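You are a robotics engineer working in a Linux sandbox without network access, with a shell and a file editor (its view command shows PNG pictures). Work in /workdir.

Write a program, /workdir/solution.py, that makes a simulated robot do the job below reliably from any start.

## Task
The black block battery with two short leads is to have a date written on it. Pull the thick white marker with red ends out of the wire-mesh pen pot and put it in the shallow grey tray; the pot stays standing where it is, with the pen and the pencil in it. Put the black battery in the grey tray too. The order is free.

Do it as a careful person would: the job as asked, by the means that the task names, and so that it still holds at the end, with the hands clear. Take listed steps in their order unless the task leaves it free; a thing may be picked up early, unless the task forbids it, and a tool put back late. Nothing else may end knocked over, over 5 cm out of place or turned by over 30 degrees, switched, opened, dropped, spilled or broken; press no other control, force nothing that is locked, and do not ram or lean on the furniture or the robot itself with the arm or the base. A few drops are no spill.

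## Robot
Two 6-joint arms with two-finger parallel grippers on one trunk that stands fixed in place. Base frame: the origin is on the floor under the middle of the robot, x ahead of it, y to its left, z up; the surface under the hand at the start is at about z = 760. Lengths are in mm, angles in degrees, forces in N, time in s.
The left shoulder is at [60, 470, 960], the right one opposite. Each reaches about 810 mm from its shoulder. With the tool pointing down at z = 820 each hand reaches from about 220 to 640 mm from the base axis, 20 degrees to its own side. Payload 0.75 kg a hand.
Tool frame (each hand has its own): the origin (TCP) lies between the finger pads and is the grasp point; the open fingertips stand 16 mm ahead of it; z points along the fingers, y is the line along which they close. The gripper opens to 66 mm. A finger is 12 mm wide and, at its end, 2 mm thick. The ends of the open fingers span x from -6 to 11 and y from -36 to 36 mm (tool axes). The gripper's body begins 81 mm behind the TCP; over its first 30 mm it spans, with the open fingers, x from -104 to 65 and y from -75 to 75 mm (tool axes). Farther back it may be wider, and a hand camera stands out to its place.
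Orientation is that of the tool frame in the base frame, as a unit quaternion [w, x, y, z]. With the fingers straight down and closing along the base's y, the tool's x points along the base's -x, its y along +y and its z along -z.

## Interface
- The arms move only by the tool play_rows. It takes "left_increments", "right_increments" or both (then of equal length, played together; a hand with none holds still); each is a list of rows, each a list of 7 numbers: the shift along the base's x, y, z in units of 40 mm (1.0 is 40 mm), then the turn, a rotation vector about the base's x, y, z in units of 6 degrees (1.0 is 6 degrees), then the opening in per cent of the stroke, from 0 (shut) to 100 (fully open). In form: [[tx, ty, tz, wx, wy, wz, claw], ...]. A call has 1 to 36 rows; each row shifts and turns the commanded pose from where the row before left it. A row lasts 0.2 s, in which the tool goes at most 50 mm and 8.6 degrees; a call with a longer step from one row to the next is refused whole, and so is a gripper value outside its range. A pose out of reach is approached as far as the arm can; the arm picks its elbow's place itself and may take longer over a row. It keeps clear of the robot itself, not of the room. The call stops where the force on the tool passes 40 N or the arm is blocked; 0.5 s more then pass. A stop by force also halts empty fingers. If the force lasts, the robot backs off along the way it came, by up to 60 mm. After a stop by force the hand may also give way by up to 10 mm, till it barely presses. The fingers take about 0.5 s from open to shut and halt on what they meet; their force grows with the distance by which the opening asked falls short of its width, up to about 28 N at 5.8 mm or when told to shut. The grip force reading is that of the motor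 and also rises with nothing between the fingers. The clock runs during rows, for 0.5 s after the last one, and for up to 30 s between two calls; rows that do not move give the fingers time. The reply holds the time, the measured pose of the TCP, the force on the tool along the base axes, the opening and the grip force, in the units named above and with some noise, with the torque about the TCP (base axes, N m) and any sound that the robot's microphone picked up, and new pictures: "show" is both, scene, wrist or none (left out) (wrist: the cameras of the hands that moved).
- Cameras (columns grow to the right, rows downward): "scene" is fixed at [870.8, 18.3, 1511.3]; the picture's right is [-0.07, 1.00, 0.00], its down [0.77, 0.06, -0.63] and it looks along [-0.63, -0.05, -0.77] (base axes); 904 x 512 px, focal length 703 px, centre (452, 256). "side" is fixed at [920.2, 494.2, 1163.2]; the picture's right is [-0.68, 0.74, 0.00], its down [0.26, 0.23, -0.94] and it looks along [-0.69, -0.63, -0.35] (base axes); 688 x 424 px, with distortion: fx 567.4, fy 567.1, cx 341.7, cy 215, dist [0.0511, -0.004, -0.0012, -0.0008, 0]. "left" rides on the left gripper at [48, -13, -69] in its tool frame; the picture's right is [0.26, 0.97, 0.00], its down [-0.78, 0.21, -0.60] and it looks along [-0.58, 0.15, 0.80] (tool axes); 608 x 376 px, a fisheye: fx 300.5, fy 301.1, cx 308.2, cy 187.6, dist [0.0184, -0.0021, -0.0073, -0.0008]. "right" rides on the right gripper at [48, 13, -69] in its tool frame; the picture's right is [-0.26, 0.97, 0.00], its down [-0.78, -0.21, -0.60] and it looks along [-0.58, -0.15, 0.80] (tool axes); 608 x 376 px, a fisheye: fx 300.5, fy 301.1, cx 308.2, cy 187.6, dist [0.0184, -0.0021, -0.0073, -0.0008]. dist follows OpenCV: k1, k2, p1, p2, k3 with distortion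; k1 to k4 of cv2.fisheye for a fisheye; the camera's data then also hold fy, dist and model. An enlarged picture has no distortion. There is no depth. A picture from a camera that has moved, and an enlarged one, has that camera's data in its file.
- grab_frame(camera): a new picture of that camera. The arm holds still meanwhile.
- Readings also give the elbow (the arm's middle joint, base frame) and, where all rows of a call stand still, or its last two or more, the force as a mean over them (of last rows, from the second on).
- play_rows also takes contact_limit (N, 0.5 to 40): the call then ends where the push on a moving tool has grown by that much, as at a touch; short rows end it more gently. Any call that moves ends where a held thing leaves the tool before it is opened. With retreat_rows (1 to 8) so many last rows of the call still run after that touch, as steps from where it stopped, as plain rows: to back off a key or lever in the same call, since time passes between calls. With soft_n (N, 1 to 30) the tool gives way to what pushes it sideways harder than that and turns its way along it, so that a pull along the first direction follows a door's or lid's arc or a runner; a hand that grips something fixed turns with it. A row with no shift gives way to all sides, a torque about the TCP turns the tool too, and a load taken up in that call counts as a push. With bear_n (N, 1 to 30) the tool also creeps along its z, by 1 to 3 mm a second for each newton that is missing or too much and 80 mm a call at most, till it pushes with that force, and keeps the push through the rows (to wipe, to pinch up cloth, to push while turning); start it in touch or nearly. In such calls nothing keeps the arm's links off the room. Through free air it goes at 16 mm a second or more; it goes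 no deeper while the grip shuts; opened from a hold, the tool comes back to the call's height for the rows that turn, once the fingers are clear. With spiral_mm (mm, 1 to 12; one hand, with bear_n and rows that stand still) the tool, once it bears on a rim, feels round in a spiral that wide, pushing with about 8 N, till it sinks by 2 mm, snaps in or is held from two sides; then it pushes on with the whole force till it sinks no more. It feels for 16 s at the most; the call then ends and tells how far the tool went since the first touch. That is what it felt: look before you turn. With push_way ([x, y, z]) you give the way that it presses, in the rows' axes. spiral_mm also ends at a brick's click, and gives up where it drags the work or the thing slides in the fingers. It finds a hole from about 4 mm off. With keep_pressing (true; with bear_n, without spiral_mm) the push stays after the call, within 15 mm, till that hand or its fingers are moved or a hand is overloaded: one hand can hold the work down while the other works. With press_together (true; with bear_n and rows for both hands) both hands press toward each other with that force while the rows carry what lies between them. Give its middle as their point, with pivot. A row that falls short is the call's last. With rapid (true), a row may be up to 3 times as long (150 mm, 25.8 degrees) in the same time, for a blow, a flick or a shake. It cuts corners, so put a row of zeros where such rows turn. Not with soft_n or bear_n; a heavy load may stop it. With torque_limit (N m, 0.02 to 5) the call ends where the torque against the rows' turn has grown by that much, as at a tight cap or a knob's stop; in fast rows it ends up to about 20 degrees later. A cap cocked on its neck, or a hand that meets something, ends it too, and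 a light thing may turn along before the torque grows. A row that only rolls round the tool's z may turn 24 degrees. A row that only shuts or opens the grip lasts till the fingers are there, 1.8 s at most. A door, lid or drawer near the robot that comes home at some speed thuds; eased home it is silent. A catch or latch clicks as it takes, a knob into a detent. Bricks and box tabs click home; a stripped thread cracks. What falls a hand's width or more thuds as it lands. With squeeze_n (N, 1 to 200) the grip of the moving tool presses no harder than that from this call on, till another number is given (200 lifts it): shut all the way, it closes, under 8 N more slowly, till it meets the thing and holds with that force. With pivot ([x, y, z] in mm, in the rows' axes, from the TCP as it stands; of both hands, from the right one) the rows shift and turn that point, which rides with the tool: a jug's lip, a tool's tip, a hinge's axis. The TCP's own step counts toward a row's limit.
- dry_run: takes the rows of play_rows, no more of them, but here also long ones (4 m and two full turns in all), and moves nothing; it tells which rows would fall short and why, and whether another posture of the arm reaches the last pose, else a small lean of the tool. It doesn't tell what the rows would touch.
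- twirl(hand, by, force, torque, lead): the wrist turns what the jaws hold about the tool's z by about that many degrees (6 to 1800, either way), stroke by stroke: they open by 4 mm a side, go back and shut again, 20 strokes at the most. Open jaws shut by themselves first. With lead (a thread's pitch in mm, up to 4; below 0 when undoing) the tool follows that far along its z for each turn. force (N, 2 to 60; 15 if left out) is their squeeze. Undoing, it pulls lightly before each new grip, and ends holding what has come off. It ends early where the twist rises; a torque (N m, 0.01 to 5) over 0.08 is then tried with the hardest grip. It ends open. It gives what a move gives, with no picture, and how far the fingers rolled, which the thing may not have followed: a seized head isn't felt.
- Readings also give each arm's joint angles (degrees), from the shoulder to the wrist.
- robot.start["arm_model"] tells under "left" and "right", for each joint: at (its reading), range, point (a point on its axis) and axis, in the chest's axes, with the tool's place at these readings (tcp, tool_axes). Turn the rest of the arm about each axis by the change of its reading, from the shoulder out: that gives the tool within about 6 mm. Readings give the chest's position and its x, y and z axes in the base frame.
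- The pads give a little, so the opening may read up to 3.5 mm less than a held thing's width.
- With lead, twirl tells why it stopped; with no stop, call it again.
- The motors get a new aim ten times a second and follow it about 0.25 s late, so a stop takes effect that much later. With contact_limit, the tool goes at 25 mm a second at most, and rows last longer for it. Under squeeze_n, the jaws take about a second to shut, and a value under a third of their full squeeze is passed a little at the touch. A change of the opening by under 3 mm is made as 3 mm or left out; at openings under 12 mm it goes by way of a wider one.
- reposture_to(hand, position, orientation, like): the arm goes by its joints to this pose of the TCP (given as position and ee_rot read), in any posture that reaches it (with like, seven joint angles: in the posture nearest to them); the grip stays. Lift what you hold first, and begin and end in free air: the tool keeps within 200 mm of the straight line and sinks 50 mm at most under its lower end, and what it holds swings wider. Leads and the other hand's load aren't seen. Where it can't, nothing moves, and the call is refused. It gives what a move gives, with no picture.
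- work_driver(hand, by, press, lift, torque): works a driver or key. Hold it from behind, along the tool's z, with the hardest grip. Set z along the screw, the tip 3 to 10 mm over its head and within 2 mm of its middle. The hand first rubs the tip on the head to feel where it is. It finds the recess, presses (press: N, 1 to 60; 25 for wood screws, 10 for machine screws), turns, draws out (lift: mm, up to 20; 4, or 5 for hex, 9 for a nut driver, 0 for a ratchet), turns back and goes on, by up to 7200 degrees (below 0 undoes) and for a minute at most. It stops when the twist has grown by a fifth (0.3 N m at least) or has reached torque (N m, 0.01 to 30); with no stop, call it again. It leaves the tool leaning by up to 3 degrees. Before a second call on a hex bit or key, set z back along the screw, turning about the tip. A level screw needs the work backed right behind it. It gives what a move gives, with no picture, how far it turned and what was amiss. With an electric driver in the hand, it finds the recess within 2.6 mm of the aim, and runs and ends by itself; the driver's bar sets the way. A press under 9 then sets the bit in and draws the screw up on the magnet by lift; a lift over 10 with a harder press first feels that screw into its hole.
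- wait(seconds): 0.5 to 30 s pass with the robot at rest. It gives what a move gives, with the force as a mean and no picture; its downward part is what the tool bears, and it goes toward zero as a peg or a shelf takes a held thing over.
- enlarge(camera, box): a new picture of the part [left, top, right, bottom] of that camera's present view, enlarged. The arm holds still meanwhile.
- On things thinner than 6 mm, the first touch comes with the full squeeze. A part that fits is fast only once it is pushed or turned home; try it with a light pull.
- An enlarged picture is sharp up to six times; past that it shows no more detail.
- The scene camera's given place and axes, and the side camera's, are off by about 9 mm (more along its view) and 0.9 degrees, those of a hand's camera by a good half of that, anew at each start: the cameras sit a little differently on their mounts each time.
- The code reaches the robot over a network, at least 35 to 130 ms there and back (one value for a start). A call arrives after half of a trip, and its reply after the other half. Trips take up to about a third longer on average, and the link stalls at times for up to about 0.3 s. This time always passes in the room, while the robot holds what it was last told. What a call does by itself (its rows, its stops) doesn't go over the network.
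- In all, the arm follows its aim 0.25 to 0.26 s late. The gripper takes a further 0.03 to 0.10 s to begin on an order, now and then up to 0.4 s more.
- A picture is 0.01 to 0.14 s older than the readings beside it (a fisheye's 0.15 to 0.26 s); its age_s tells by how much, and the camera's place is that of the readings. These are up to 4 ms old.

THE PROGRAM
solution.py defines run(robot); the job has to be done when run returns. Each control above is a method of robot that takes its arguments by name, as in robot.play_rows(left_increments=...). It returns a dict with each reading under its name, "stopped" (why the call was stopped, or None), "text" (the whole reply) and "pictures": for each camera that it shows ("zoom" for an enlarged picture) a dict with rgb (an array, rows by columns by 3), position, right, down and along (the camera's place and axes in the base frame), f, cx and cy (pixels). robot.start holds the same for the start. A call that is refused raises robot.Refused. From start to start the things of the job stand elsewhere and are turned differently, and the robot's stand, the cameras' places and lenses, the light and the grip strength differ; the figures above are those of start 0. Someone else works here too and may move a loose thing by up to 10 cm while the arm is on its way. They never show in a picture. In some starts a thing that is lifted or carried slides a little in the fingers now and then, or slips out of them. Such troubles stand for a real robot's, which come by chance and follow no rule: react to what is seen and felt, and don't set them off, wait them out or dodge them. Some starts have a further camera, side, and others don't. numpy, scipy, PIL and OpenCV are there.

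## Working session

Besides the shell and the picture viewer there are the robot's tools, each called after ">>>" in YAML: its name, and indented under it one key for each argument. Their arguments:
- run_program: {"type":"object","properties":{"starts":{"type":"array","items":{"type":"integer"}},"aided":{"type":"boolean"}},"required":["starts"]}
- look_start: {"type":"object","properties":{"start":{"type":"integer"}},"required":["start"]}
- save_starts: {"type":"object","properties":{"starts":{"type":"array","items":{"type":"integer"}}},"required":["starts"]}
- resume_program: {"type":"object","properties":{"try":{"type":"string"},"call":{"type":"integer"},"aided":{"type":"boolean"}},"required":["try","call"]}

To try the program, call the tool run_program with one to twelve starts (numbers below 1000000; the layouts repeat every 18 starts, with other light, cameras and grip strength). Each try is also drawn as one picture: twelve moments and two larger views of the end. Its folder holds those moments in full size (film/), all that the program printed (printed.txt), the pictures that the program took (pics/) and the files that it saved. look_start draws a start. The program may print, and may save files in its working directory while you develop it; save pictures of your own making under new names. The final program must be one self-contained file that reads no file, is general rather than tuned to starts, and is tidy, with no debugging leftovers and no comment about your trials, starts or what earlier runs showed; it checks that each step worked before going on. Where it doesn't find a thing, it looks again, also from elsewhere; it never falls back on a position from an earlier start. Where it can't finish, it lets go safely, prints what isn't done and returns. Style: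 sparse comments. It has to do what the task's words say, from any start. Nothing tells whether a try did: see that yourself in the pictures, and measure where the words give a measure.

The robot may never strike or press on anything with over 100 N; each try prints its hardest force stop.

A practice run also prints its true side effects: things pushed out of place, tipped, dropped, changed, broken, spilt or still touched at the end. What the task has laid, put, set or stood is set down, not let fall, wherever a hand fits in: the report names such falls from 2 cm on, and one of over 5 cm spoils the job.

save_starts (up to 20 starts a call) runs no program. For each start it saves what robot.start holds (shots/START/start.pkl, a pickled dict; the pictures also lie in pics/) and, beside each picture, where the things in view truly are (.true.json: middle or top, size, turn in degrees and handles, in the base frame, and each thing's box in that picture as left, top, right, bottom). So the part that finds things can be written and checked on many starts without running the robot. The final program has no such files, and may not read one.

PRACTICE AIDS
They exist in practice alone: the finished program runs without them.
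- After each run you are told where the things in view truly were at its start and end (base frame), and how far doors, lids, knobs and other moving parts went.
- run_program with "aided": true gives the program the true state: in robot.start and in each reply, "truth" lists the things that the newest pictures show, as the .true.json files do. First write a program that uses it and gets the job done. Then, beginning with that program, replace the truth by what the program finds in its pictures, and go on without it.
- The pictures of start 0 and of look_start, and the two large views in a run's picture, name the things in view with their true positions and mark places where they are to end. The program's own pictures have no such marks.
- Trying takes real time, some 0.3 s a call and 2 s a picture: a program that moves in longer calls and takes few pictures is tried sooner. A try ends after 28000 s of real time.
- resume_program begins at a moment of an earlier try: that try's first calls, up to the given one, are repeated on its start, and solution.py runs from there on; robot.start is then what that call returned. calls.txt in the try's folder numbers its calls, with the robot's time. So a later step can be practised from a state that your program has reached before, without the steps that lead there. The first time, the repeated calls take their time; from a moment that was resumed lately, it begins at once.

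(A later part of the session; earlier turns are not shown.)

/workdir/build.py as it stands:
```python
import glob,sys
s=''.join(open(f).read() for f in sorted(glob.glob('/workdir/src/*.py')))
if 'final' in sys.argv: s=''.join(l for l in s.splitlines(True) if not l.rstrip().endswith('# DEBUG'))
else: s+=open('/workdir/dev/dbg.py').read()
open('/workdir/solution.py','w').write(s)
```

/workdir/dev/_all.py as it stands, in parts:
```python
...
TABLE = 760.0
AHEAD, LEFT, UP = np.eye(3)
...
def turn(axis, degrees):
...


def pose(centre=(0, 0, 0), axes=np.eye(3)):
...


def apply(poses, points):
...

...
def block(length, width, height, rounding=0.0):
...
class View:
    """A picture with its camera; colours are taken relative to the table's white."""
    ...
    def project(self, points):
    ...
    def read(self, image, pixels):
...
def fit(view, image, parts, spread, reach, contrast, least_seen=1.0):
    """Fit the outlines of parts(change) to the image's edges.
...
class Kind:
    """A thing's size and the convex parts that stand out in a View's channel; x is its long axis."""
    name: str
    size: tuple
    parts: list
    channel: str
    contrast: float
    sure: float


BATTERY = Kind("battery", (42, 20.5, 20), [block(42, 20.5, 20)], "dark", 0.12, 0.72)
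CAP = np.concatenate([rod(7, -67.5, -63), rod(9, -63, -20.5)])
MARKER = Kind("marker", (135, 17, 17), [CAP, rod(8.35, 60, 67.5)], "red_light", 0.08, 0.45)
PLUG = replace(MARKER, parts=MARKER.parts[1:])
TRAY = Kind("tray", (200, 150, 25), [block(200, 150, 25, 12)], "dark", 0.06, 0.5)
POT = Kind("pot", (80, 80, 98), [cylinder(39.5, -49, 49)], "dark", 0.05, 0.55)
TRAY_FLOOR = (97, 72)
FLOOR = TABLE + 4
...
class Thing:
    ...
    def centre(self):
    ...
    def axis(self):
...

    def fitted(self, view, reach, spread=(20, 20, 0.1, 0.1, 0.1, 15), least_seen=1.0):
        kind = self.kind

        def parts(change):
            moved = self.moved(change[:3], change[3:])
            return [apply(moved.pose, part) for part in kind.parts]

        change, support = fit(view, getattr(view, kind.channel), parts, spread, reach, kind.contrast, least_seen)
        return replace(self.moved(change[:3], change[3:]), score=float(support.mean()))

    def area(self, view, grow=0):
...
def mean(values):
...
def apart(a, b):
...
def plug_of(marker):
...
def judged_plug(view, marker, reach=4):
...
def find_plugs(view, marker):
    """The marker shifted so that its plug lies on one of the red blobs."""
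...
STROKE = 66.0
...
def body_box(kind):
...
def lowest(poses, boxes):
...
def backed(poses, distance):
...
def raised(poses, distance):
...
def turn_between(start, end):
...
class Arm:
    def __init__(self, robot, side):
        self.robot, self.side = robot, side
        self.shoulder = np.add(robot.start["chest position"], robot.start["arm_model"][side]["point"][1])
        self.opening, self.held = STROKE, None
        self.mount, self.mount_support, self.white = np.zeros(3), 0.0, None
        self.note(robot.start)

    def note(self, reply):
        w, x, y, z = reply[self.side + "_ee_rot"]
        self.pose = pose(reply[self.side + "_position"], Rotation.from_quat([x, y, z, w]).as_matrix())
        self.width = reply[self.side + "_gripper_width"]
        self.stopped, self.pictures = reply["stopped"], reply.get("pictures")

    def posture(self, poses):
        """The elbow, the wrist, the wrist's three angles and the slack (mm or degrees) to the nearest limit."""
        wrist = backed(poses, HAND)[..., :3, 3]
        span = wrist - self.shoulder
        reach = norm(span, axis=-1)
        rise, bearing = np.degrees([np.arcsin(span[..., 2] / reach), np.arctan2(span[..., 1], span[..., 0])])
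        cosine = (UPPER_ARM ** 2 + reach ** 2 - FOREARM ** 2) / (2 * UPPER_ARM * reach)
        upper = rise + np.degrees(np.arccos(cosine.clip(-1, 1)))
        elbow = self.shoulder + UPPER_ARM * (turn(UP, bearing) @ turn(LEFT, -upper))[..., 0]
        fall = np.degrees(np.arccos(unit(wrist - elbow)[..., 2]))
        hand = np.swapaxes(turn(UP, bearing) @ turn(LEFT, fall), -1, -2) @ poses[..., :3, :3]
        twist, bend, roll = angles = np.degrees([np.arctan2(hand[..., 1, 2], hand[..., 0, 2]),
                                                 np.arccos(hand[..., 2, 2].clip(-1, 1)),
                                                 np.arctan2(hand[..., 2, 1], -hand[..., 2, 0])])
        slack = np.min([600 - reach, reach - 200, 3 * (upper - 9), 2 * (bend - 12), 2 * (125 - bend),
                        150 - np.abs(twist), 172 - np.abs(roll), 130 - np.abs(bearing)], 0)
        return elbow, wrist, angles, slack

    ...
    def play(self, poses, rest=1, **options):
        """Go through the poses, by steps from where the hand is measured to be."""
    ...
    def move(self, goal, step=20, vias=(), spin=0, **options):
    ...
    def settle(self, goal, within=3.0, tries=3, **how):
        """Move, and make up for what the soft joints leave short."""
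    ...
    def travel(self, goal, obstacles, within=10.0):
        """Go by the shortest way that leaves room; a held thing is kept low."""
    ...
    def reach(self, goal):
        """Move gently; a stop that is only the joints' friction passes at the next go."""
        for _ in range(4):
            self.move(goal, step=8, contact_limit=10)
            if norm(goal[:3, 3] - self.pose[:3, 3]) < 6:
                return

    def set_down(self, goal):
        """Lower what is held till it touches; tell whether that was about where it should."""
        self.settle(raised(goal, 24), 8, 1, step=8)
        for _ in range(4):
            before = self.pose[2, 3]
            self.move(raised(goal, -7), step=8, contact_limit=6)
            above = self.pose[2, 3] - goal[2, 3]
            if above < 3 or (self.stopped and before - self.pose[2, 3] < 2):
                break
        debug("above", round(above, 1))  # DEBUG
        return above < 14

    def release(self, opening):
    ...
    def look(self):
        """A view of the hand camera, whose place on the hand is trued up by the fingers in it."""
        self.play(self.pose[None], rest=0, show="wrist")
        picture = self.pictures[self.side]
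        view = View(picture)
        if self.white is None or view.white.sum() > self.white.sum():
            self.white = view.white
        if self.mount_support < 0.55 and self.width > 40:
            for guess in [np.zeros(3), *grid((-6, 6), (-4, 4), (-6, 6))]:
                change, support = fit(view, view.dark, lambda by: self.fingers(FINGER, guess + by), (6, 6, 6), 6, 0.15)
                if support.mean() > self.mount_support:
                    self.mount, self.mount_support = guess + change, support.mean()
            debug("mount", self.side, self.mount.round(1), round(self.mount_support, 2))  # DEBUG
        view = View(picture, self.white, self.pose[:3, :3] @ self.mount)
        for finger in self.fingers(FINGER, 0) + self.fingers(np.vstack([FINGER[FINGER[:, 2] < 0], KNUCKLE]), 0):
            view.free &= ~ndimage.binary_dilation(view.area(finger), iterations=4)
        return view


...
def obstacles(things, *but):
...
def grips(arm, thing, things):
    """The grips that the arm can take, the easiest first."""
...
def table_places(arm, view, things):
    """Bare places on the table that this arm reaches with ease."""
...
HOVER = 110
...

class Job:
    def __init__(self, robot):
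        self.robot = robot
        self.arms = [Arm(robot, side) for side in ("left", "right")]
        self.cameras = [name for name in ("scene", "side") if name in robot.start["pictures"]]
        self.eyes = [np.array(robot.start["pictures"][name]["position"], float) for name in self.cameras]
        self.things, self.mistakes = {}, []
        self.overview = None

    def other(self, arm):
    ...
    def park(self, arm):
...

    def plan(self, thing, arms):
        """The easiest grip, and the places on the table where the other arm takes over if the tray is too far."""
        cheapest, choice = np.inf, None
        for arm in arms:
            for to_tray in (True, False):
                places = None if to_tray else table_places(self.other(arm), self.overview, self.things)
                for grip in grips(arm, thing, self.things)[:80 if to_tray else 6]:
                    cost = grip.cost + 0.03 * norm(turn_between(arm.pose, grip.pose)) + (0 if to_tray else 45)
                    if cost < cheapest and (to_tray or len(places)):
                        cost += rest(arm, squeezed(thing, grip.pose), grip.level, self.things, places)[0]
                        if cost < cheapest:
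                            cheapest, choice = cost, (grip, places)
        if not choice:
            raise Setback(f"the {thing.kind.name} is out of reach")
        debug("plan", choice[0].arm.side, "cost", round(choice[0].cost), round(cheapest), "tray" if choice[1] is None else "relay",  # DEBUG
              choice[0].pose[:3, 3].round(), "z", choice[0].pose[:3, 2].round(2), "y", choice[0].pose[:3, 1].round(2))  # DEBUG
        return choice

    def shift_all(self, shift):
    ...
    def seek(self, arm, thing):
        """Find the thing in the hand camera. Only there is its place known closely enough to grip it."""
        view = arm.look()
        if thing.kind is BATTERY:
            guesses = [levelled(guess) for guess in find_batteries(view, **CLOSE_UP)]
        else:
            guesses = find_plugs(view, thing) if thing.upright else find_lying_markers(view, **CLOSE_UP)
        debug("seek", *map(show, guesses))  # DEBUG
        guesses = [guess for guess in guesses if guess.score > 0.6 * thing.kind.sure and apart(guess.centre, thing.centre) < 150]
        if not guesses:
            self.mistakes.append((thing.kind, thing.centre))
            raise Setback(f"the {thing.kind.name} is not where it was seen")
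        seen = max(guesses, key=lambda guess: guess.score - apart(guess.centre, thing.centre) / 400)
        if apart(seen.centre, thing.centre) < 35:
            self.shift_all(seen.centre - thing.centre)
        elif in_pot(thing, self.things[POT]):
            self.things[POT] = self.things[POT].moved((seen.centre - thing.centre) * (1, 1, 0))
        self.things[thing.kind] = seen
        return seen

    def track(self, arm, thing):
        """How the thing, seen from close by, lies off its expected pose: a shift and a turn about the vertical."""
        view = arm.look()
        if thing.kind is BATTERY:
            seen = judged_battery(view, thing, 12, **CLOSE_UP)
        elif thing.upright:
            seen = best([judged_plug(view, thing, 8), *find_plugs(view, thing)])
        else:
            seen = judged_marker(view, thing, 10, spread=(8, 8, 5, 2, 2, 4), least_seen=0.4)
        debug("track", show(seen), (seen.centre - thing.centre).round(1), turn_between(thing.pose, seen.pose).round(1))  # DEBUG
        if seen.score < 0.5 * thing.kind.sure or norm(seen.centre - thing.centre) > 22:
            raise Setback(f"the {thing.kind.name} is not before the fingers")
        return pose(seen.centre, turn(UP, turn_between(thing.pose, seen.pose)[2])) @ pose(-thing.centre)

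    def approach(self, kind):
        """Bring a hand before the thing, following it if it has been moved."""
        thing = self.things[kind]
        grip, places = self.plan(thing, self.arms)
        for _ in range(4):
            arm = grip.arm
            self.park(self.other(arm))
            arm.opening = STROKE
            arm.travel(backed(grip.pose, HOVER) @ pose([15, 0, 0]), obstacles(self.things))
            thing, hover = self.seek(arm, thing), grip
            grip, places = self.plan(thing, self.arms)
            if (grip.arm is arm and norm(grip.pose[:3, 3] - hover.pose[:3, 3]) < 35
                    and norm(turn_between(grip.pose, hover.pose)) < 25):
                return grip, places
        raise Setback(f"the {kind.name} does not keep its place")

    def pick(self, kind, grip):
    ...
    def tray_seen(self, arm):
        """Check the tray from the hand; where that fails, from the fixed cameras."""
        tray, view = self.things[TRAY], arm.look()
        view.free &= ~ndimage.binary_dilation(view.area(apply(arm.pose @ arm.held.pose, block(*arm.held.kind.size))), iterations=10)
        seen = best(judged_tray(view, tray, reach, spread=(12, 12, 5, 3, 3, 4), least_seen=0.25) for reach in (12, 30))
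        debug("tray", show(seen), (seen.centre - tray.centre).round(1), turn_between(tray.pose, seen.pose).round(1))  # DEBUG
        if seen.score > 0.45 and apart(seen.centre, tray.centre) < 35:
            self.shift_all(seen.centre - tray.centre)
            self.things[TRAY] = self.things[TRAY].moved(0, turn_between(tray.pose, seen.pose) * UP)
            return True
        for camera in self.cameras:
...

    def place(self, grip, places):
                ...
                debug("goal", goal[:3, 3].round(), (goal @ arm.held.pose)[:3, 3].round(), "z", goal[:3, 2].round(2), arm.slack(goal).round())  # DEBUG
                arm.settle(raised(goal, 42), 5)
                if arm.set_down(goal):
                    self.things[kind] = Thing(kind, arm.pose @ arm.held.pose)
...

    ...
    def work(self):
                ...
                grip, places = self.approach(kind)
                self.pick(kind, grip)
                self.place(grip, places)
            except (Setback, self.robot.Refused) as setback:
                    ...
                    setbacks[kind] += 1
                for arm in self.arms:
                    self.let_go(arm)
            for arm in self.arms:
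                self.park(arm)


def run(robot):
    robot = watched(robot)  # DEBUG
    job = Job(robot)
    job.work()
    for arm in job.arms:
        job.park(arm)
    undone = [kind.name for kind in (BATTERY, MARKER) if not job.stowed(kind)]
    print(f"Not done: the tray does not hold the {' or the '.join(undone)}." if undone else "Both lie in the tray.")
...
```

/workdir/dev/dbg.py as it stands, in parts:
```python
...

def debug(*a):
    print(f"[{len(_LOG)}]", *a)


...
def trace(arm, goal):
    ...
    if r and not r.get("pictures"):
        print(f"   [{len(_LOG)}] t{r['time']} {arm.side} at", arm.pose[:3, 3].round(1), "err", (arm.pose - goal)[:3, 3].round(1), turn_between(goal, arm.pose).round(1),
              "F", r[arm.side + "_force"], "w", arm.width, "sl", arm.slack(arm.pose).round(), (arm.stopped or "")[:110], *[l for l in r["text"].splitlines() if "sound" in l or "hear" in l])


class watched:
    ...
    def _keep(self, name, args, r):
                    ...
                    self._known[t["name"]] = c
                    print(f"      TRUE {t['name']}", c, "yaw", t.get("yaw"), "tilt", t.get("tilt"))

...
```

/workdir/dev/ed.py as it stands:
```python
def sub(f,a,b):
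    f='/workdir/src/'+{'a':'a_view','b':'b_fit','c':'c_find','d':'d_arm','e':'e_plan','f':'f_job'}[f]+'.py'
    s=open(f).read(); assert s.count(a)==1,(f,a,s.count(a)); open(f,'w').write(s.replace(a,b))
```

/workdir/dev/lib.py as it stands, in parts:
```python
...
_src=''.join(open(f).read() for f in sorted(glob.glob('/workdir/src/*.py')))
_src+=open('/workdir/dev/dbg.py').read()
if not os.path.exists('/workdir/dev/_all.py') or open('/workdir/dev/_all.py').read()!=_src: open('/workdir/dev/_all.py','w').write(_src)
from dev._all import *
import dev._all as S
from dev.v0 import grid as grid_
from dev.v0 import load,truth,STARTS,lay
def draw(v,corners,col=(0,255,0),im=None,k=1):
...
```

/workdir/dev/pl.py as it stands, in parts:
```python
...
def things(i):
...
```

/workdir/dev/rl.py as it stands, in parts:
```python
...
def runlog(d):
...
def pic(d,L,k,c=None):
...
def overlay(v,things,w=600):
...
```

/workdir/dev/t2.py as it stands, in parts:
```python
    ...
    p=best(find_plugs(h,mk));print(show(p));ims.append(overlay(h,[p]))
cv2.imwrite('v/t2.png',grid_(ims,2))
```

```bash
cd /workdir && python - <<'E'
s=open('dev/dbg.py').read()
s=s.replace('''def debug(*a):
    print(f"[{len(_LOG)}]", *a)
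''','''_print = print


def _note(*a):
    with open("trace.txt", "a") as f:
        _print(*a, file=f)


def print(*a):
    _print(f"[{len(_LOG)}]", *a)
    _note(f"[{len(_LOG)}] !!", *a)


def debug(*a):
    _note(f"[{len(_LOG)}]", *a)
''').replace('        print(f"   [','        _note(f"   [').replace('                    print(f"      TRUE','                    _note(f"      TRUE').replace('(arm.stopped or "")[:110]','(arm.stopped or "").replace("the force on the tool changed by as much as was asked; the commanded pose now", "TOUCH")[:60]')
open('dev/dbg.py','w').write(s)
s=open('dev/lib.py').read().replace('import dev._all as S','import dev._all as S\nfrom builtins import print\nS.debug=print')
open('dev/lib.py','w').write(s)
E
for s in 2 3; do echo "== $s"; grep -v -e '^   ' -e travel -e '] goal' runs/011_start$s/printed.txt | cut -c1-170 | grep -v "seek" | head -62; done
```

```text
== 2
[5] seen scene tray(391,112,772 yaw79 el-0 s0.87) pot(474,-57,809 yaw2 el-0 s0.67) marker(477,-42,832 yaw23 el90 s0.73) battery(401,-204,770 yaw160 el-0 s0.70)
[9] seen side tray(383,123,772 yaw78 el-0 s0.81) pot(464,-52,809 yaw0 el-0 s0.57) battery(389,-205,770 yaw159 el-0 s0.80)
[9] plan right cost 7 15 tray [ 396. -216.  782.] z [ 0.38 -0.15 -0.91] y [0.36 0.93 0.  ]
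[12] mount right [ 1.2 -4.1 -5.7] 0.65
[12] plan right cost 10 18 tray [ 391. -198.  786.] z [ 0.51 -0.14 -0.85] y [0.27 0.96 0.  ]
[15] track battery(394,-199,774 yaw165 el0 s0.00) [ 0.1  0.1 -0. ] [-0.  0.  0.]
Trying again: the battery is not before the fingers
[23] seen scene tray(391,112,772 yaw79 el-0 s0.89) pot(473,-57,809 yaw-1 el-0 s0.67) marker(477,-43,832 yaw14 el90 s0.71) battery(430,-151,770 yaw-4 el0 s0.70)
[27] seen side tray(383,125,772 yaw78 el-0 s0.77) pot(464,-51,809 yaw1 el-0 s0.57) battery(409,217,770 yaw169 el0 s0.43)
[29] seen None tray(368,115,772 yaw85 el-0 s0.58) pot(469,-46,809 yaw-1 el0 s0.64) battery(439,-145,765 yaw2 el-0 s0.93)
[29] plan right cost 41 50 tray [ 456. -150.  782.] z [ 0.27  0.27 -0.92] y [ 0.03 -0.96 -0.28]
[31] plan right cost 17 26 tray [ 418. -151.  775.] z [ 0.53  0.02 -0.85] y [ 0.03 -1.    0.  ]
[33] plan right cost 19 27 tray [ 421. -147.  779.] z [ 0.53  0.   -0.85] y [ 0.01 -1.    0.  ]
[36] track battery(427,-145,776 yaw1 el-1 s0.88) [-1.7  1.5  6.2] [-0.6  0.8  0.3]
[36] miss [ 2.1 -0.7 33.5]
[38] track battery(428,-146,774 yaw1 el-0 s0.84) [ 1.2 -0.3 -1.4] [-0.3  0.3 -0. ]
[38] miss [ 0.  -1.3  1.8]
[39] width 21.6
Trying again: the battery has slipped out of the fingers
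[48] seen scene tray(391,112,772 yaw79 el-0 s0.88) pot(473,-57,809 yaw-5 el-0 s0.70) marker(477,-43,832 yaw36 el90 s0.73) battery(445,-126,770 yaw103 el-0 s0.90)
[48] plan right cost 23 33 tray [ 446. -133.  779.] z [-0.12  0.52 -0.85] y [0.97 0.23 0.  ]
[50] plan right cost 26 34 tray [ 441. -129.  777.] z [-0.17  0.5  -0.85] y [0.95 0.31 0.  ]
[53] track battery(438,-120,766 yaw108 el2 s0.94) [-0.3  2.2 -1.7] [ 2.5 -2.5 -0.3]
[53] miss [ 0.2 -1.5 43.9]
[55] track battery(439,-119,772 yaw108 el-0 s0.81) [0.7 1.2 6.6] [-0.1  0.1 -0. ]
[55] miss [ 4.7  1.6 -4.3]
[56] width 21.1
[61] tray tray(389,124,768 yaw83 el0 s1.00) [ 4.1  4.7 -4.8] [ 0.  -0.6  4.2]
[66] above 18.5
[72] tray tray(390,118,767 yaw84 el-1 s1.00) [ 1.1 -5.7 -5.6] [-1.5 -0.1  1.2]
[76] above 30.5
[79] tray tray(389,118,767 yaw84 el-1 s0.97) [-1.2 -0.1 -5.8] [-1.5 -0.3 -0.1]
[84] above 19.6
[88] tray tray(389,114,769 yaw85 el-0 s1.00) [-0.3 -3.9 -3.7] [-0.1  0.1  0.6]
[92] above 37.0
Trying again: no place was found for the battery
[96] above 23.6
[103] seen scene tray(391,112,772 yaw79 el-0 s0.89) pot(473,-57,809 yaw0 el-0 s0.67) marker(477,-42,832 yaw21 el90 s0.72) battery(403,94,770 yaw28 el0 s0.93)
[103] plan left cost 33 54 tray [476. -36. 877.] z [ 0.16 -0.89 -0.44] y [-0.98 -0.17  0.  ]
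[105] mount left [0.  1.9 4.4] 0.57
[105] plan left cost 49 70 tray [467. -27. 875.] z [ 0.16 -0.89 -0.44] y [-0.98 -0.17  0.  ]
[108] track marker(467,-35,824 yaw30 el90 s1.00) [-1.6 -1.6  1. ] [-0.  0. -0.]
[108] miss [ 2.7  0.7 40. ]
[110] track marker(467,-36,826 yaw26 el90 s0.98) [ 0.3 -1.2  2.2] [-0.  0. -0.]
[110] miss [ 2.6  1.2 -0.2]
[111] width 15.6
[122] tray tray(390,116,771 yaw79 el1 s0.89) [ 9.8 -2.3 -1.9] [ 0.6 -0.1  0.4]
[126] above -4.5
[133] seen scene tray(394,112,772 yaw78 el-0 s0.91) pot(473,-57,809 yaw3 el-0 s0.67) marker(370,117,768 yaw72 el5 s0.32) battery(404,94,770 yaw27 el0 s0.86)
[136] seen side tray(386,126,772 yaw78 el-0 s0.88) pot(464,-51,809 yaw-1 el-0 s0.94) marker(362,110,769 yaw77 el-1 s0.76)
Both lie in the tray.
== 3
[3] seen scene tray(373,172,772 yaw156 el-0 s0.75) pot(455,-43,809 yaw2 el0 s0.80) marker(458,-29,832 yaw-28 el90 s0.71) battery(458,-223,770 yaw12 el-0 s0.92)
[3] plan right cost 0 45 relay [ 460. -223.  779.] z [ 0.  0. -1.] y [-0.21  0.98  0.  ]
[6] mount right [-0.9  2.5 -4.7] 0.67
[6] plan right cost 0 45 relay [ 484. -229.  776.] z [ 0.  0. -1.] y [-0.27  0.96  0.  ]
[10] track battery(481,-229,765 yaw16 el0 s0.72) [-0.4  1.3 -2.2] [3.7 0.7 0.4]
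[10] miss [ 1.1  1.4 41.5]
[12] track battery(482,-227,768 yaw16 el-1 s0.70) [0.8 1.4 3.2] [ 0.4  0.7 -0. ]
[12] miss [-1.7  0.3 -0.9]
[13] width 20.9
[21] above 6.1
[27] seen scene tray(372,172,772 yaw156 el-0 s0.75) pot(455,-43,809 yaw2 el0 s0.78) marker(458,-29,832 yaw-28 el90 s0.72) battery(327,19,770 yaw42 el-0 s0.87)
[27] plan left cost 2 7 tray [328.  20. 780.] z [ 0.1   0.09 -0.99] y [-0.67  0.74  0.  ]
[29] mount left [ 1.3 -0.1 -1.9] 0.62
[29] plan left cost 2 6 tray [350.  11. 781.] z [ 0.1   0.1  -0.99] y [-0.7   0.72  0.  ]
[33] track battery(345,10,769 yaw44 el0 s0.88) [-3.8 -0.3 -1.5] [ 0.2 -0.1 -0.4]
[33] miss [ 1.9  1.5 37.4]
[35] track battery(343,10,769 yaw44 el1 s0.87) [-1.5 -0.5 -0.2] [ 1.1  0.3 -0. ]
[35] miss [2.  2.9 5.1]
[39] track battery(343,9,770 yaw44 el1 s0.87) [-0.1 -0.5  0.4] [ 0.2 -0.9 -0.3]
[39] miss [-1.2 -0.3  0.6]
[40] width 20.9
[45] tray tray(390,166,769 yaw156 el0 s1.00) [ 1.9  3.4 -3.5] [ 2.7 -1.   0.3]
[49] above 4.0
[57] seen scene tray(373,172,772 yaw156 el-0 s0.68) pot(455,-43,809 yaw2 el0 s0.80) marker(458,-29,832 yaw-30 el90 s0.71) battery(369,151,770 yaw70 el-0 s0.68)
[59] seen side tray(384,164,772 yaw157 el-0 s0.68) pot(478,-52,809 yaw-9 el0 s0.77) battery(382,139,770 yaw69 el0 s0.92)
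[59] plan left cost 37 48 tray [460. -23. 880.] z [-0.33 -0.91 -0.24] y [-0.94  0.34  0.  ]
[61] plan left cost 80 113 tray [461. -29. 870.] z [ 0.14 -0.78 -0.62] y [-0.98 -0.17  0.  ]
[64] plan left cost 40 65 tray [465. -30. 882.] z [-0.15 -0.87 -0.47] y [ 0.98 -0.17 -0.  ]
[67] plan left cost 81 118 tray [464. -30. 870.] z [ 0.14 -0.78 -0.62] y [-0.98 -0.17  0.  ]
[71] plan left cost 42 67 tray [465. -30. 882.] z [-0.15 -0.87 -0.47] y [ 0.98 -0.17 -0.  ]
Trying again: the marker does not keep its place
[79] seen scene tray(372,172,772 yaw156 el-0 s0.74) pot(455,-44,809 yaw1 el0 s0.78) marker(458,-29,832 yaw-29 el90 s0.64) battery(369,151,770 yaw70 el-0 s0.69)
[81] seen side tray(384,164,772 yaw157 el-0 s0.68) pot(478,-52,809 yaw-7 el0 s0.76) battery(382,139,770 yaw69 el0 s0.93)
[81] plan left cost 36 48 tray [460. -23. 880.] z [-0.33 -0.91 -0.24] y [-0.94  0.34  0.  ]
[83] plan left cost 85 135 relay [460. -33. 874.] z [ 0.13 -0.75 -0.64] y [ 0.98  0.17 -0.  ]
[86] plan left cost 52 72 tray [467. -31. 879.] z [-0.15 -0.87 -0.47] y [ 0.98 -0.17 -0.  ]
[90] track marker(465,-35,820 yaw-33 el90 s1.00) [-1.  -0.8 -1.5] [ 0. -0. -0.]
[90] miss [-1.2 -1.7 42.9]
[92] track marker(465,-40,823 yaw-32 el90 s0.70) [-0.4 -4.8  2.8] [ 0. -0. -0.]
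[92] miss [-5.8 -0.   2.8]
[94] track marker(465,-41,823 yaw-31 el90 s0.72) [ 0.2 -0.4  0.2] [-0. -0. -0.]
[94] miss [0.  0.8 0. ]
[95] width 15.1
[104] tray tray(388,166,763 yaw156 el-1 s1.00) [ 9.5  4.9 -9.5] [-0.1 -0.8  0.7]
[108] above 18.2
[112] tray tray(388,165,762 yaw156 el-0 s1.00) [ -0.2  -0.4 -10.2] [ 0.5 -0.5  0.2]
[116] above 30.9
[119] tray tray(388,165,763 yaw156 el0 s1.00) [-0.2 -0.8 -9.7] [ 0.6 -0.1 -0.1]
[123] above 37.5
[126] tray tray(388,165,763 yaw156 el-0 s1.00) [ 0.3  0.6 -9.9] [ 0.3 -0.6 -0.1]
[130] above 34.7
Trying again: no place was found for the marker
[134] above 16.4
[143] seen scene tray(373,172,772 yaw156 el-0 s0.69) pot(455,-44,809 yaw1 el0 s0.77) marker(380,189,772 yaw-30 el-3 s0.88) battery(369,151,770 yaw70 el0 s0.74)
Both lie in the tray.
```

```bash
cd /workdir/dev && cat > sh.py <<'E'
from rl import *
d=sys.argv[1];L=runlog(d);ims=[]
for k in map(int,sys.argv[3:]):
    p=pic(d,L,k);im=p['rgb'][...,::-1];s=min(376/im.shape[0],608/im.shape[1]);im=cv2.resize(im,None,fx=s,fy=s,interpolation=cv2.INTER_AREA);o=np.zeros((376,608,3),np.uint8);o[:im.shape[0],:im.shape[1]]=im[:376,:608];o=np.uint8(255*(o/255)**.8);cv2.putText(o,str(k),(5,20),0,.7,(0,255,0),2);ims.append(o)
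n=int(sys.argv[2])
while len(ims)%n: ims.append(ims[0]*0)
cv2.imwrite('v/sh.png',np.vstack([np.hstack(ims[i:i+n]) for i in range(0,len(ims),n)]))
E
python sh.py 011_start1 2 227 229
```

```text
(no output)
```

View /workdir/v/sh.png

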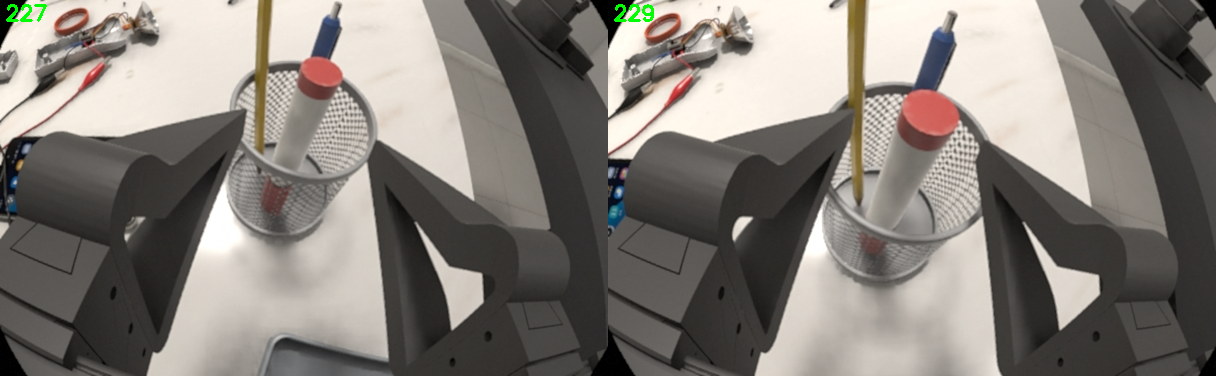

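```bash
cd /workdir/dev && cat > t4.py <<'E'
from rl import *
d='011_start1';L=runlog(d);ims=[]
for k in (224,227,229):
    h=View(pic(d,L,k));print(h.white)
    mk=Thing(MARKER,pose([519,14,830],np.array([[0,0,1],[0,1,0],[-1,0,0]]).T))
    c=[judged_plug(h,mk,8),*find_plugs(h,mk)];print(*map(show,c));o=overlay(h,[replace(t,kind=PLUG) for t in c[:2]],1216)
    p=(h.project(plug_of(mk))*2).astype(int);cr=lambda o:o[max(0,p[1]-150):max(0,p[1]-150)+300,p[0]-200:p[0]+200]
    ims.append(np.vstack([cr(o),cr(cv2.resize(np.uint8(np.clip(h.red_light*400,0,255)),None,fx=2,fy=2)[...,None].repeat(3,2)),cr(cv2.resize(np.uint8(np.clip(h.red*400,0,255)),None,fx=2,fy=2)[...,None].repeat(3,2))]))
cv2.imwrite('v/t2.png',np.hstack(ims))
E
python t4.py
```

```text
[218.45813 209.17833 198.2005 ]
marker(519,6,821 yaw147 el90 s1.00) marker(627,52,871 yaw-5 el90 s0.13) marker(519,6,821 yaw158 el90 s1.00) marker(525,59,788 yaw-121 el90 s0.13)
[231.42853 222.04523 210.80145]
marker(519,6,822 yaw147 el90 s1.00) marker(519,6,822 yaw143 el90 s1.00)
[244.71642 234.61583 222.42526]
marker(519,5,823 yaw177 el90 s0.95) marker(519,5,823 yaw165 el90 s0.97)
```

View /workdir/v/t2.png

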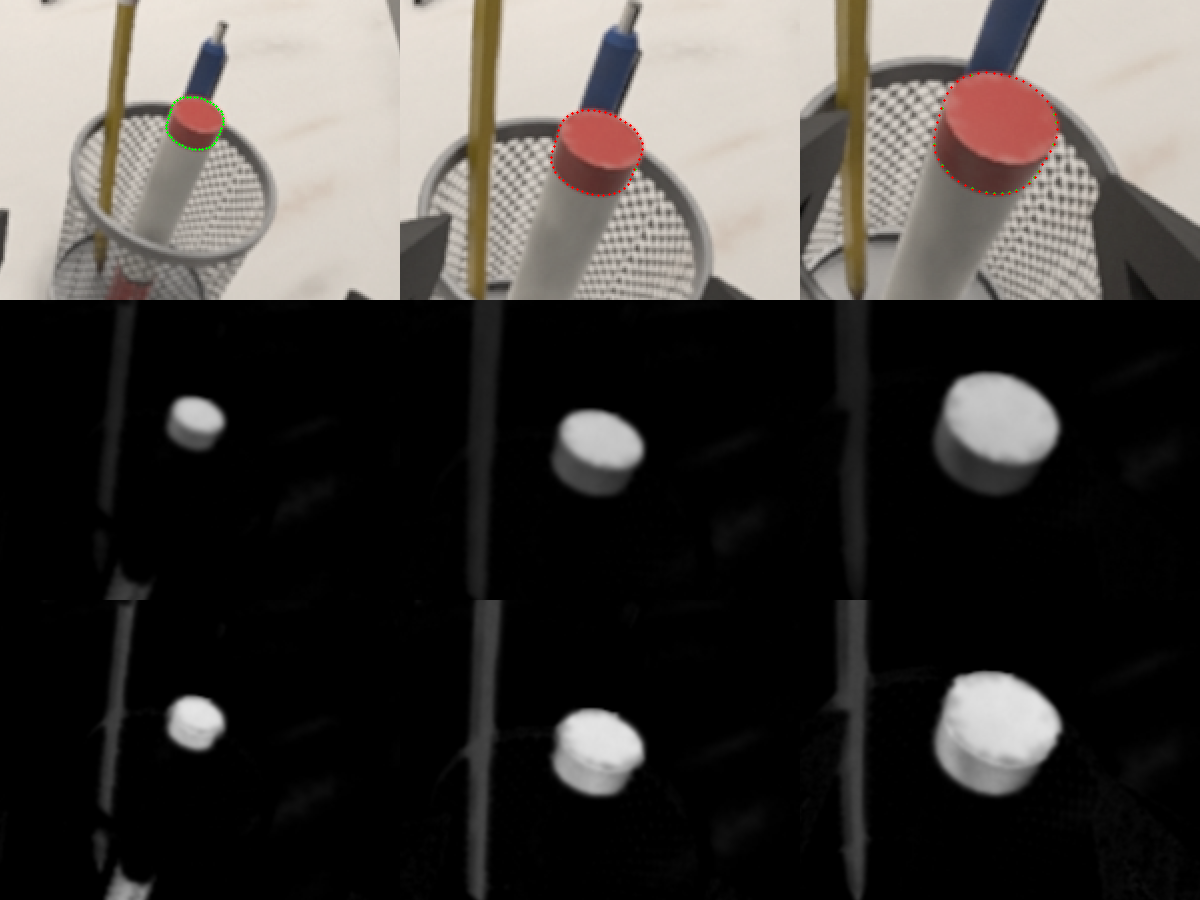

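```bash
cd /workdir && sed -n '/^\[39\] width/,/^\[48\]/p' runs/011_start2/printed.txt | cut -c1-200 | head -16; sed -n '/^\[61\] tray/,/^\[66\]/p' runs/011_start2/printed.txt | cut -c1-150; cat > solution.py <<'E'
def run(robot):
    def say(r):
        print(r["time"], r["left_position"], r["left_ee_rot"], r["left_force"], r["left_gripper_width"], r["stopped"], [l for l in r["text"].splitlines() if not l.startswith(("left_", "right_", "chest", "time", "truth"))][:4])
        for t in r.get("truth") or []:
            if t["name"] in ("marker pen", "parts tray"): print("    ", t["name"], t.get("centre"))
    say(robot.start)
    z = [0, 0, 0, 0, 0, 0, 0]
    say(robot.play_rows(left_increments=[z] * 3, bear_n=2, push_way=[0, 0, -1]))
    say(robot.play_rows(left_increments=[z] * 3, bear_n=2, push_way=[0, 0, -1]))
    say(robot.play_rows(left_increments=[z] * 15, bear_n=2, push_way=[0, 0, -1]))
    say(robot.play_rows(left_increments=[z[:6] + [45]] * 3))
E
```

```text
[39] width 21.6
      TRUE torch battery [ 413. -159.  798.] yaw 176.0 tilt 2
   [40] t58.4 right at [ 416.7 -149.7  812.2] err [ -4.   -3.  -17.6] [-1.3  1.4 -0. ] F [-1.5, -2.7, -8.5] w 21.3 sl 46.0 
      TRUE torch battery [ 430. -115.  770.] yaw 103.0 tilt 0
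   [41] t60.0 right at [ 421.6 -145.9  831.1] err [0.9 0.8 1.3] [0.1 0.  0. ] F [-0.5, -3.0, -0.9] w 0.0 sl 46.0 stopped in row 2 (right hand): the held thing left the tool; the commanded pose is now 
Trying again: the battery has slipped out of the fingers
   [42] t61.1 right at [ 420.8 -147.4  830.5] err [-0.8 -1.5 -8.6] [-0.4  0.4 -0.1] F [1.9, 1.2, -6.8] w 16.1 sl 47.0 
   [43] t63.1 right at [ 397.1 -146.5  913.9] err [ 0.9  1.  -3.2] [-0.6  0.5  0.1] F [-0.1, -3.2, -9.5] w 16.1 sl 67.0 
[43] travel right [ 397. -146.  914.] [ 301. -535. 1030.] 416.0 ([[349.0, -341.0, 972.0]], 360)
   [44] t67.5 right at [ 352.3 -341.7  987.2] err [ 50.9 193.1 -42.8] [-14.6  -9.6  93.1] F [9.8, 6.9, 0.7] w 16.1 sl 99.0 
   [45] t71.9 right at [ 302.3 -528.3 1046.7] err [ 0.9  6.5 16.7] [-1.1  2.7 -0.3] F [-9.7, 3.1, -8.0] w 16.1 sl 72.0 
[48] seen scene tray(391,112,772 yaw79 el-0 s0.88) pot(473,-57,809 yaw-5 el-0 s0.70) marker(477,-43,832 yaw36 el90 s0.73) battery(445,-126,770 yaw103 el-0 s0.90)
[61] tray tray(389,124,768 yaw83 el0 s1.00) [ 4.1  4.7 -4.8] [ 0.  -0.6  4.2]
[61] goal [374.  90. 781.] [374.  97. 778.] z [ 0.    0.53 -0.85] 42.0
      TRUE torch battery [362. 105. 816.] yaw 85.0 tilt 2
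   [62] t98.5 right at [369.8  89.5 819.4] err [-4.1 -0.8 -3.2] [-0.2  0.   0.1] F [-14.4, -19.5, 2.2] w 21.1 sl 41.0 
      TRUE torch battery [366. 106. 820.] yaw 85.0 tilt 3
   [63] t99.4 right at [373.7  89.8 823.2] err [-0.2 -0.5  0.6] [-0.1  0.   0.3] F [-14.5, -20.9, 1.8] w 21.1 sl 41.0 
      TRUE torch battery [368. 107. 802.] yaw 84.0 tilt 4
   [64] t100.8 right at [375.7  91.6 807.8] err [1.8 1.3 3.2] [0.3 0.  0. ] F [-1.7, -1.9, 4.0] w 20.9 sl 42.0 
      TRUE torch battery [367. 106. 794.] yaw 84.0 tilt 4
   [65] t101.9 right at [374.1  90.7 799.6] err [ 0.2  0.4 26. ] [0.  0.4 0.3] F [-0.6, -0.7, -2.9] w 20.9 sl 43.0 stopped in row 2 (right hand): the 
   [66] t102.8 right at [373.8  89.3 799.1] err [-0.1 -1.  25.5] [-0.3  0.7  0.1] F [-4.0, -5.5, 1.3] w 20.9 sl 42.0 stopped in row 2 (right hand): th
[66] above 18.5
```

>>> resume_program:
  try: "011_start3"
  call: 128
  aided: true

```text
start 3: the program ran to its end; ended at 225 s after 4 calls; force stops 0; side effects: none; picture: runs/012_start3/film.png
truly, at the start (base frame, mm): marker pen middle [472.0, -33.0, 831.0], turned 17.0 degrees; parts tray top [383.0, 161.0, 764.0], turned -23.0 degrees; torch battery middle [482.0, -218.0, 770.0], turned 14.0 degrees; pen middle [469.0, -78.0, 835.0], turned 92.0 degrees; pencil middle [498.0, -66.0, 849.0], turned 151.0 degrees; pen pot middle [470.0, -50.0, 809.0], turned -90.0 degrees; parts tray middle [383.0, 161.0, 772.0], turned -23.0 degrees; torch tail cap middle [620.0, 270.0, 844.0], turned -90.0 degrees; treble knob middle [599.0, 102.0, 771.0], turned to 50.0 degrees (shut -135.0, open 135.0); bass knob middle [604.0, 83.0, 771.0], turned to -0.0 degrees (shut -135.0, open 135.0); volume knob middle [608.0, 64.0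, 771.0], turned to 70.0 degrees (shut 0.0, open 270.0); pocket torch middle [620.0, 270.0, 798.0], turned -90.0 degrees; torch reflector middle [661.0, -207.0, 777.0], turned -58.0 degrees; stylus middle [570.0, -350.0, 764.0], turned 75.0 degrees; phone middle [651.0, -13.0, 764.0], turned -78.0 degrees; amplifier middle [657.0, 95.0, 770.0], turned 103.0 degrees
truly, at the end (base frame, mm): marker pen middle [399.0, 182.0, 774.0], turned 151.0 degrees; parts tray top [383.0, 161.0, 764.0], turned -23.0 degrees; torch battery middle [390.0, 133.0, 774.0], turned -111.0 degrees; parts tray middle [383.0, 161.0, 772.0], turned -23.0 degrees; treble knob middle [599.0, 102.0, 771.0], turned to 50.0 degrees (shut -135.0, open 135.0); bass knob middle [604.0, 83.0, 771.0], turned to -0.0 degrees (shut -135.0, open 135.0); volume knob middle [608.0, 64.0, 771.0], turned to 70.0 degrees (shut 0.0, open 270.0); pocket torch middle [620.0, 270.0, 798.0], turned -90.0 degrees; pen pot middle [470.0, -50.0, 809.0], turned -90.0 degrees; torch tail cap middle [620.0, 270.0, 844.0], turned -90.0 degrees; amplifier middle [657.0, 95.0, 770.0], turned 103.0 degrees; pencil middle [498.0, -66.0, 849.0], turned 151.0 degrees; pen middle [469.0, -78.0, 835.0], turned 92.0 degrees; phone middle [651.0, -13.0, 764.0], turned -78.0 degrees; cell tester middle [660.0, 405.0, 776.0], turned -90.0 degrees; black test lead middle [750.0, 4.0, 765.0]
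truly, parts that move: treble knob turns from -135 (shut) to 135 (open) degrees: 50 at the start, 50 to 50 on the way, 50 at the end; bass knob turns from -135 (shut) to 135 (open) degrees: -0 at the start, -0 to -0 on the way, -0 at the end; volume knob turns from 0 (shut) to 270 (open) degrees: 70 at the start, 70 to 70 on the way, 70 at the end; red clip jaw turns from 0 (shut) to 14 (open) degrees: -0 at the start, -0 to -0 on the way, -0 at the end
217.8 [450.1, 155.8, 819.7] [-0.189, 0.253, 0.948, 0.047] [0.6, -2.0, 3.0] 15.4 None ["left joints allow a turn about the tool's z of: [180.0, -160.0]"]
     marker pen [398.0, 184.0, 814.0]
     parts tray None
     parts tray [383.0, 161.0, 772.0]
218.9 [450.9, 155.2, 818.8] [-0.187, 0.252, 0.948, 0.046] [-4.7, 2.3, 3.6] 15.4 None ["left joints allow a turn about the tool's z of: [180.0, -160.0]"]
     marker pen [399.0, 183.0, 813.0]
     parts tray None
     parts tray [383.0, 161.0, 772.0]
220.1 [450.8, 155.2, 814.5] [-0.186, 0.252, 0.948, 0.046] [3.2, -3.1, 4.8] 15.4 None ["left joints allow a turn about the tool's z of: [180.0, -160.0]"]
     marker pen [399.0, 183.0, 808.0]
     parts tray None
     parts tray [383.0, 161.0, 772.0]
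223.6 [450.9, 155.5, 792.0] [-0.187, 0.252, 0.948, 0.046] [-2.6, 2.2, 4.4] 15.4 None ["left joints allow a turn about the tool's z of: [180.0, -160.0]"]
     marker pen [399.0, 183.0, 786.0]
     parts tray None
     parts tray [383.0, 161.0, 772.0]
224.9 [450.3, 155.8, 791.0] [-0.188, 0.253, 0.948, 0.047] [-5.9, 5.2, 4.6] 29.4 None ["left joints allow a turn about the tool's z of: [180.0, -160.0]"]
     marker pen [399.0, 182.0, 774.0]
     parts tray None
     parts tray [383.0, 161.0, 772.0]
```

```bash
cd /workdir/dev && python - <<'E'
from ed import sub
sub('c','''    """A thing's size and the convex parts that stand out in a View's channel; x is its long axis."""
    name: str
    size: tuple
    parts: list
    channel: str
    contrast: float
    sure: float
''','''    """A thing's size (x is its long axis), and the convex parts that stand out in a View's channels by these contrasts."""
    name: str
    size: tuple
    parts: list
    contrasts: dict
    sure: float
''')
sub('c','[block(42, 20.5, 20)], "dark", 0.12, 0.72)','[block(42, 20.5, 20)], {"dark": 0.12}, 0.72)')
sub('c','"red_light", 0.08, 0.45)','{"red": 0.15, "red_light": 0.08}, 0.45)')
sub('c','"dark", 0.06, 0.5)','{"dark": 0.06}, 0.5)')
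sub('c','"dark", 0.05, 0.55)','{"dark": 0.05}, 0.55)')
sub('c','''        kind = self.kind

        def parts(change):
            moved = self.moved(change[:3], change[3:])
            return [apply(moved.pose, part) for part in kind.parts]

        change, support = fit(view, getattr(view, kind.channel), parts, spread, reach, kind.contrast, least_seen)
        return replace(self.moved(change[:3], change[3:]), score=float(support.mean()))
''','''        thing = self
        for (channel, contrast), span in zip(self.kind.contrasts.items(), (reach, 0)):
            change, support = fit(view, getattr(view, channel), thing.corners, spread, span, contrast, least_seen)
            thing = replace(thing.moved(change[:3], change[3:]), score=float(support.mean()))
        return thing
''')
sub('c','''    def fitted(self, view''','''    def corners(self, change):
        moved = self.moved(change[:3], change[3:])
        return [apply(moved.pose, part) for part in self.kind.parts]

    def fitted(self, view''')
sub('d','''        self.opening, self.held = STROKE, None
''','''        self.opening, self.held, self.rise = STROKE, None, 0.0
''')
sub('d','''        self.pose = pose(reply[self.side + "_position"], Rotation''','''        self.pose = pose(reply[self.side + "_position"] + self.rise * UP, Rotation''')
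sub('d','''    def posture(self, poses):''','''    def grounded(self, seen, height):
        """A thing's known height tells how far the hand truly is above its reading."""
        change = np.clip(self.rise + height - seen.centre[2], -25, 25) - self.rise
        self.rise += change
        self.pose = raised(self.pose, change)
        return seen.moved(change * UP)

    def posture(self, poses):''')
sub('d','''View(picture, self.white, self.pose[:3, :3] @ self.mount)''','''View(picture, self.white, self.pose[:3, :3] @ self.mount + self.rise * UP)''')
sub('d','''        view = View(picture)
''','''        view = View(picture, shift=self.rise * UP)
''')
sub('d','''        self.settle(raised(goal, 24), 8, 1, step=8)
        for _ in range(4):
            before = self.pose[2, 3]
            self.move(raised(goal, -7), step=8, contact_limit=6)
            above = self.pose[2, 3] - goal[2, 3]
            if above < 3 or (self.stopped and before - self.pose[2, 3] < 2):
                break
        debug("above", round(above, 1))  # DEBUG
        return above < 14
''','''        self.settle(raised(goal, 20), 5, 2, step=8)
        for _ in range(4):
            before = self.pose[2, 3]
            self.play(self.pose[None], rest=14, bear_n=3, push_way=[0, 0, -1])
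            if before - self.pose[2, 3] < 8:
                break
        debug("above", round(self.pose[2, 3] - goal[2, 3], 1))  # DEBUG
        return self.pose[2, 3] - goal[2, 3] < 14
''')
sub('d','step=8, contact_limit=10)','step=8, contact_limit=14)')
sub('f','''        seen = max(guesses, key=lambda guess: guess.score - apart(guess.centre, thing.centre) / 400)
''','''        seen = max(guesses, key=lambda guess: guess.score - apart(guess.centre, thing.centre) / 400)
        ground = FLOOR if seen.kind is MARKER and seen.upright else TABLE
        seen = arm.grounded(seen, seen.centre[2] + ground - lowest(seen.pose, body_box(seen.kind)))
''')
sub('f','''        """How the thing, seen from close by, lies off its expected pose: a shift and a turn about the vertical."""
''','''        """Find the thing again from close by, and tell how it lies off its expected pose."""
''')
sub('f','''        return pose(seen.centre, turn(UP, turn_between(thing.pose, seen.pose)[2])) @ pose(-thing.centre)
''','''        return displacement(thing, arm.grounded(seen, thing.centre[2]))
''')
sub('f','''class Job:''','''def displacement(thing, seen):
    """The shift and the turn about the vertical that take a thing to where it is seen."""
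    yaw = (np.degrees(np.arctan2(np.cross(thing.axis, seen.axis)[2], thing.axis @ seen.axis)) + 90) % 180 - 90
    if thing.upright:
        yaw = turn_between(thing.pose, seen.pose)[2] * (thing.kind is BATTERY)
    return pose(seen.centre, turn(UP, yaw)) @ pose(-thing.centre)


class Job:''')
sub('f','''        for _ in range(4):
            arm = grip.arm
            self.park(self.other(arm))
            arm.opening = STROKE
            arm.travel(backed(grip.pose, HOVER) @ pose([15, 0, 0]), obstacles(self.things))
            thing, hover = self.seek(arm, thing), grip
            grip, places = self.plan(thing, self.arms)
            if (grip.arm is arm and norm(grip.pose[:3, 3] - hover.pose[:3, 3]) < 35
                    and norm(turn_between(grip.pose, hover.pose)) < 25):
                return grip, places
''','''        for again in range(4):
            arm, hover = grip.arm, grip.pose
            self.park(self.other(arm))
            arm.opening = STROKE
            arm.travel(backed(hover, HOVER) @ pose([15, 0, 0]), obstacles(self.things))
            before, thing = thing, self.seek(arm, thing)
            grip, places = self.plan(thing, self.arms, arm if again and apart(before.centre, thing.centre) < 25 else None)
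            if grip.arm is arm and norm(grip.pose[:3, 3] - hover[:3, 3]) < 35 and norm(turn_between(grip.pose, hover)) < 25:
                return grip, places
''')
sub('f','''    def plan(self, thing, arms):''','''    def plan(self, thing, ready=None):''')
sub('f','self.plan(thing, self.arms, arm if','self.plan(thing, arm if')
sub('f','self.plan(thing, self.arms)','self.plan(thing)')
sub('f','''        for arm in arms:
            for to_tray in (True, False):
                places = None if to_tray else table_places(self.other(arm), self.overview, self.things)
                for grip in grips(arm, thing, self.things)[:80 if to_tray else 6]:
                    cost = grip.cost + 0.03 * norm(turn_between(arm.pose, grip.pose)) + (0 if to_tray else 45)
                    if cost < cheapest and (to_tray or len(places)):
''','''        for arm in self.arms:
            def effort(grip):
                turned = norm(turn_between(arm.pose, grip.pose))
                failures = sum(arm is other.arm and norm(turn_between(other.pose, grip.pose)) < 20 for other in self.failed_grips)
                return grip.cost + 0.03 * turned + 25 * max(0, failures - 1) + 50 * bool(ready and (arm is not ready or turned > 20))

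            options = sorted(grips(arm, thing, self.things)[:600], key=effort)
            for to_tray in (True, False):
                places = None if to_tray else table_places(self.other(arm), self.overview, self.things)
                for grip in options[:80 if to_tray else 6]:
                    cost = effort(grip) + (0 if to_tray else 45)
                    if cost < cheapest and (to_tray or len(places)):
''')
sub('f','self.things, self.mistakes = {}, []','self.things, self.mistakes, self.failed_grips = {}, [], []')
sub('f','''                self.pick(kind, grip)
''','''                self.failed_grips.append(grip)
                self.pick(kind, grip)
                self.failed_grips.pop()
''')
sub('f','''            self.shift_all(seen.centre - tray.centre)
            self.things[TRAY]''','''            self.shift_all(arm.grounded(seen, tray.centre[2]).centre - tray.centre)
            self.things[TRAY]''')
sub('f','''                arm.settle(raised(goal, 42), 5)
''','''                arm.settle(raised(goal, 42), 6)
''')
E
python t4.py; cd .. && python build.py; sed -i 's/job.plan(\(.*\), *job.arms)/job.plan(\1)/' dev/pl.py; cat dev/pl.py | head -30
```

```text
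[218.45813 209.17833 198.2005 ]
marker(519,5,820 yaw139 el90 s1.00) marker(621,58,876 yaw28 el90 s0.22) marker(519,5,820 yaw146 el90 s1.00) marker(525,53,778 yaw-104 el90 s0.20)
[231.42853 222.04523 210.80145]
marker(519,5,822 yaw121 el90 s1.00) marker(519,5,822 yaw123 el90 s1.00)
[244.71642 234.61583 222.42526]
marker(519,5,823 yaw140 el90 s0.98) marker(519,5,823 yaw142 el90 s0.98)
from lib import *
import time
from e1 import tbat
class Fake:
    Refused=RuntimeError
    def __init__(s,i): s.start=load(i)
def things(i):
    T=lay(i)
    m=Thing(MARKER,pose(T['marker pen']['centre'],np.array([[0,0,1],[0,1,0],[-1,0,0.]]).T))
    return {TRAY:standing(TRAY,T['parts tray']['centre'],T['parts tray']['yaw']),POT:standing(POT,T['pen pot']['centre']),BATTERY:standing(BATTERY,tbat(T),T['torch battery']['yaw']),MARKER:m}
if __name__=='__main__':
  for i in map(int,sys.argv[1:]):
    J=Job(Fake(i));J.things=things(i);J.overview=View(J.robot.start['pictures']['scene']);print('---',i)
    for k in (BATTERY,BATTERY,MARKER):
        if J.stowed(k): continue
        t0=time.time();th=J.things[k];g,pl=J.plan(th,J.arms);held=squeezed(th,g.pose)
        c,goal=rest(g.arm,held,g.level,J.things,pl);J.things[k]=Thing(k,goal@held.pose)
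        print('     ',k.name,'gaps',g.arm.gaps(g.pose[None],obstacles_round(th,J.things),48).ravel().round(),'sl',g.arm.slack(g.pose).round(),'-> ',show(J.things[k]),'in',inside(J.things[TRAY],J.things[k].pose,k).round(),'sl',g.arm.slack(goal).round(),'gaps',g.arm.gaps(goal[None],obstacles(J.things,k),release_opening(k),held).ravel().round(),f'{time.time()-t0:.1f}s')
```

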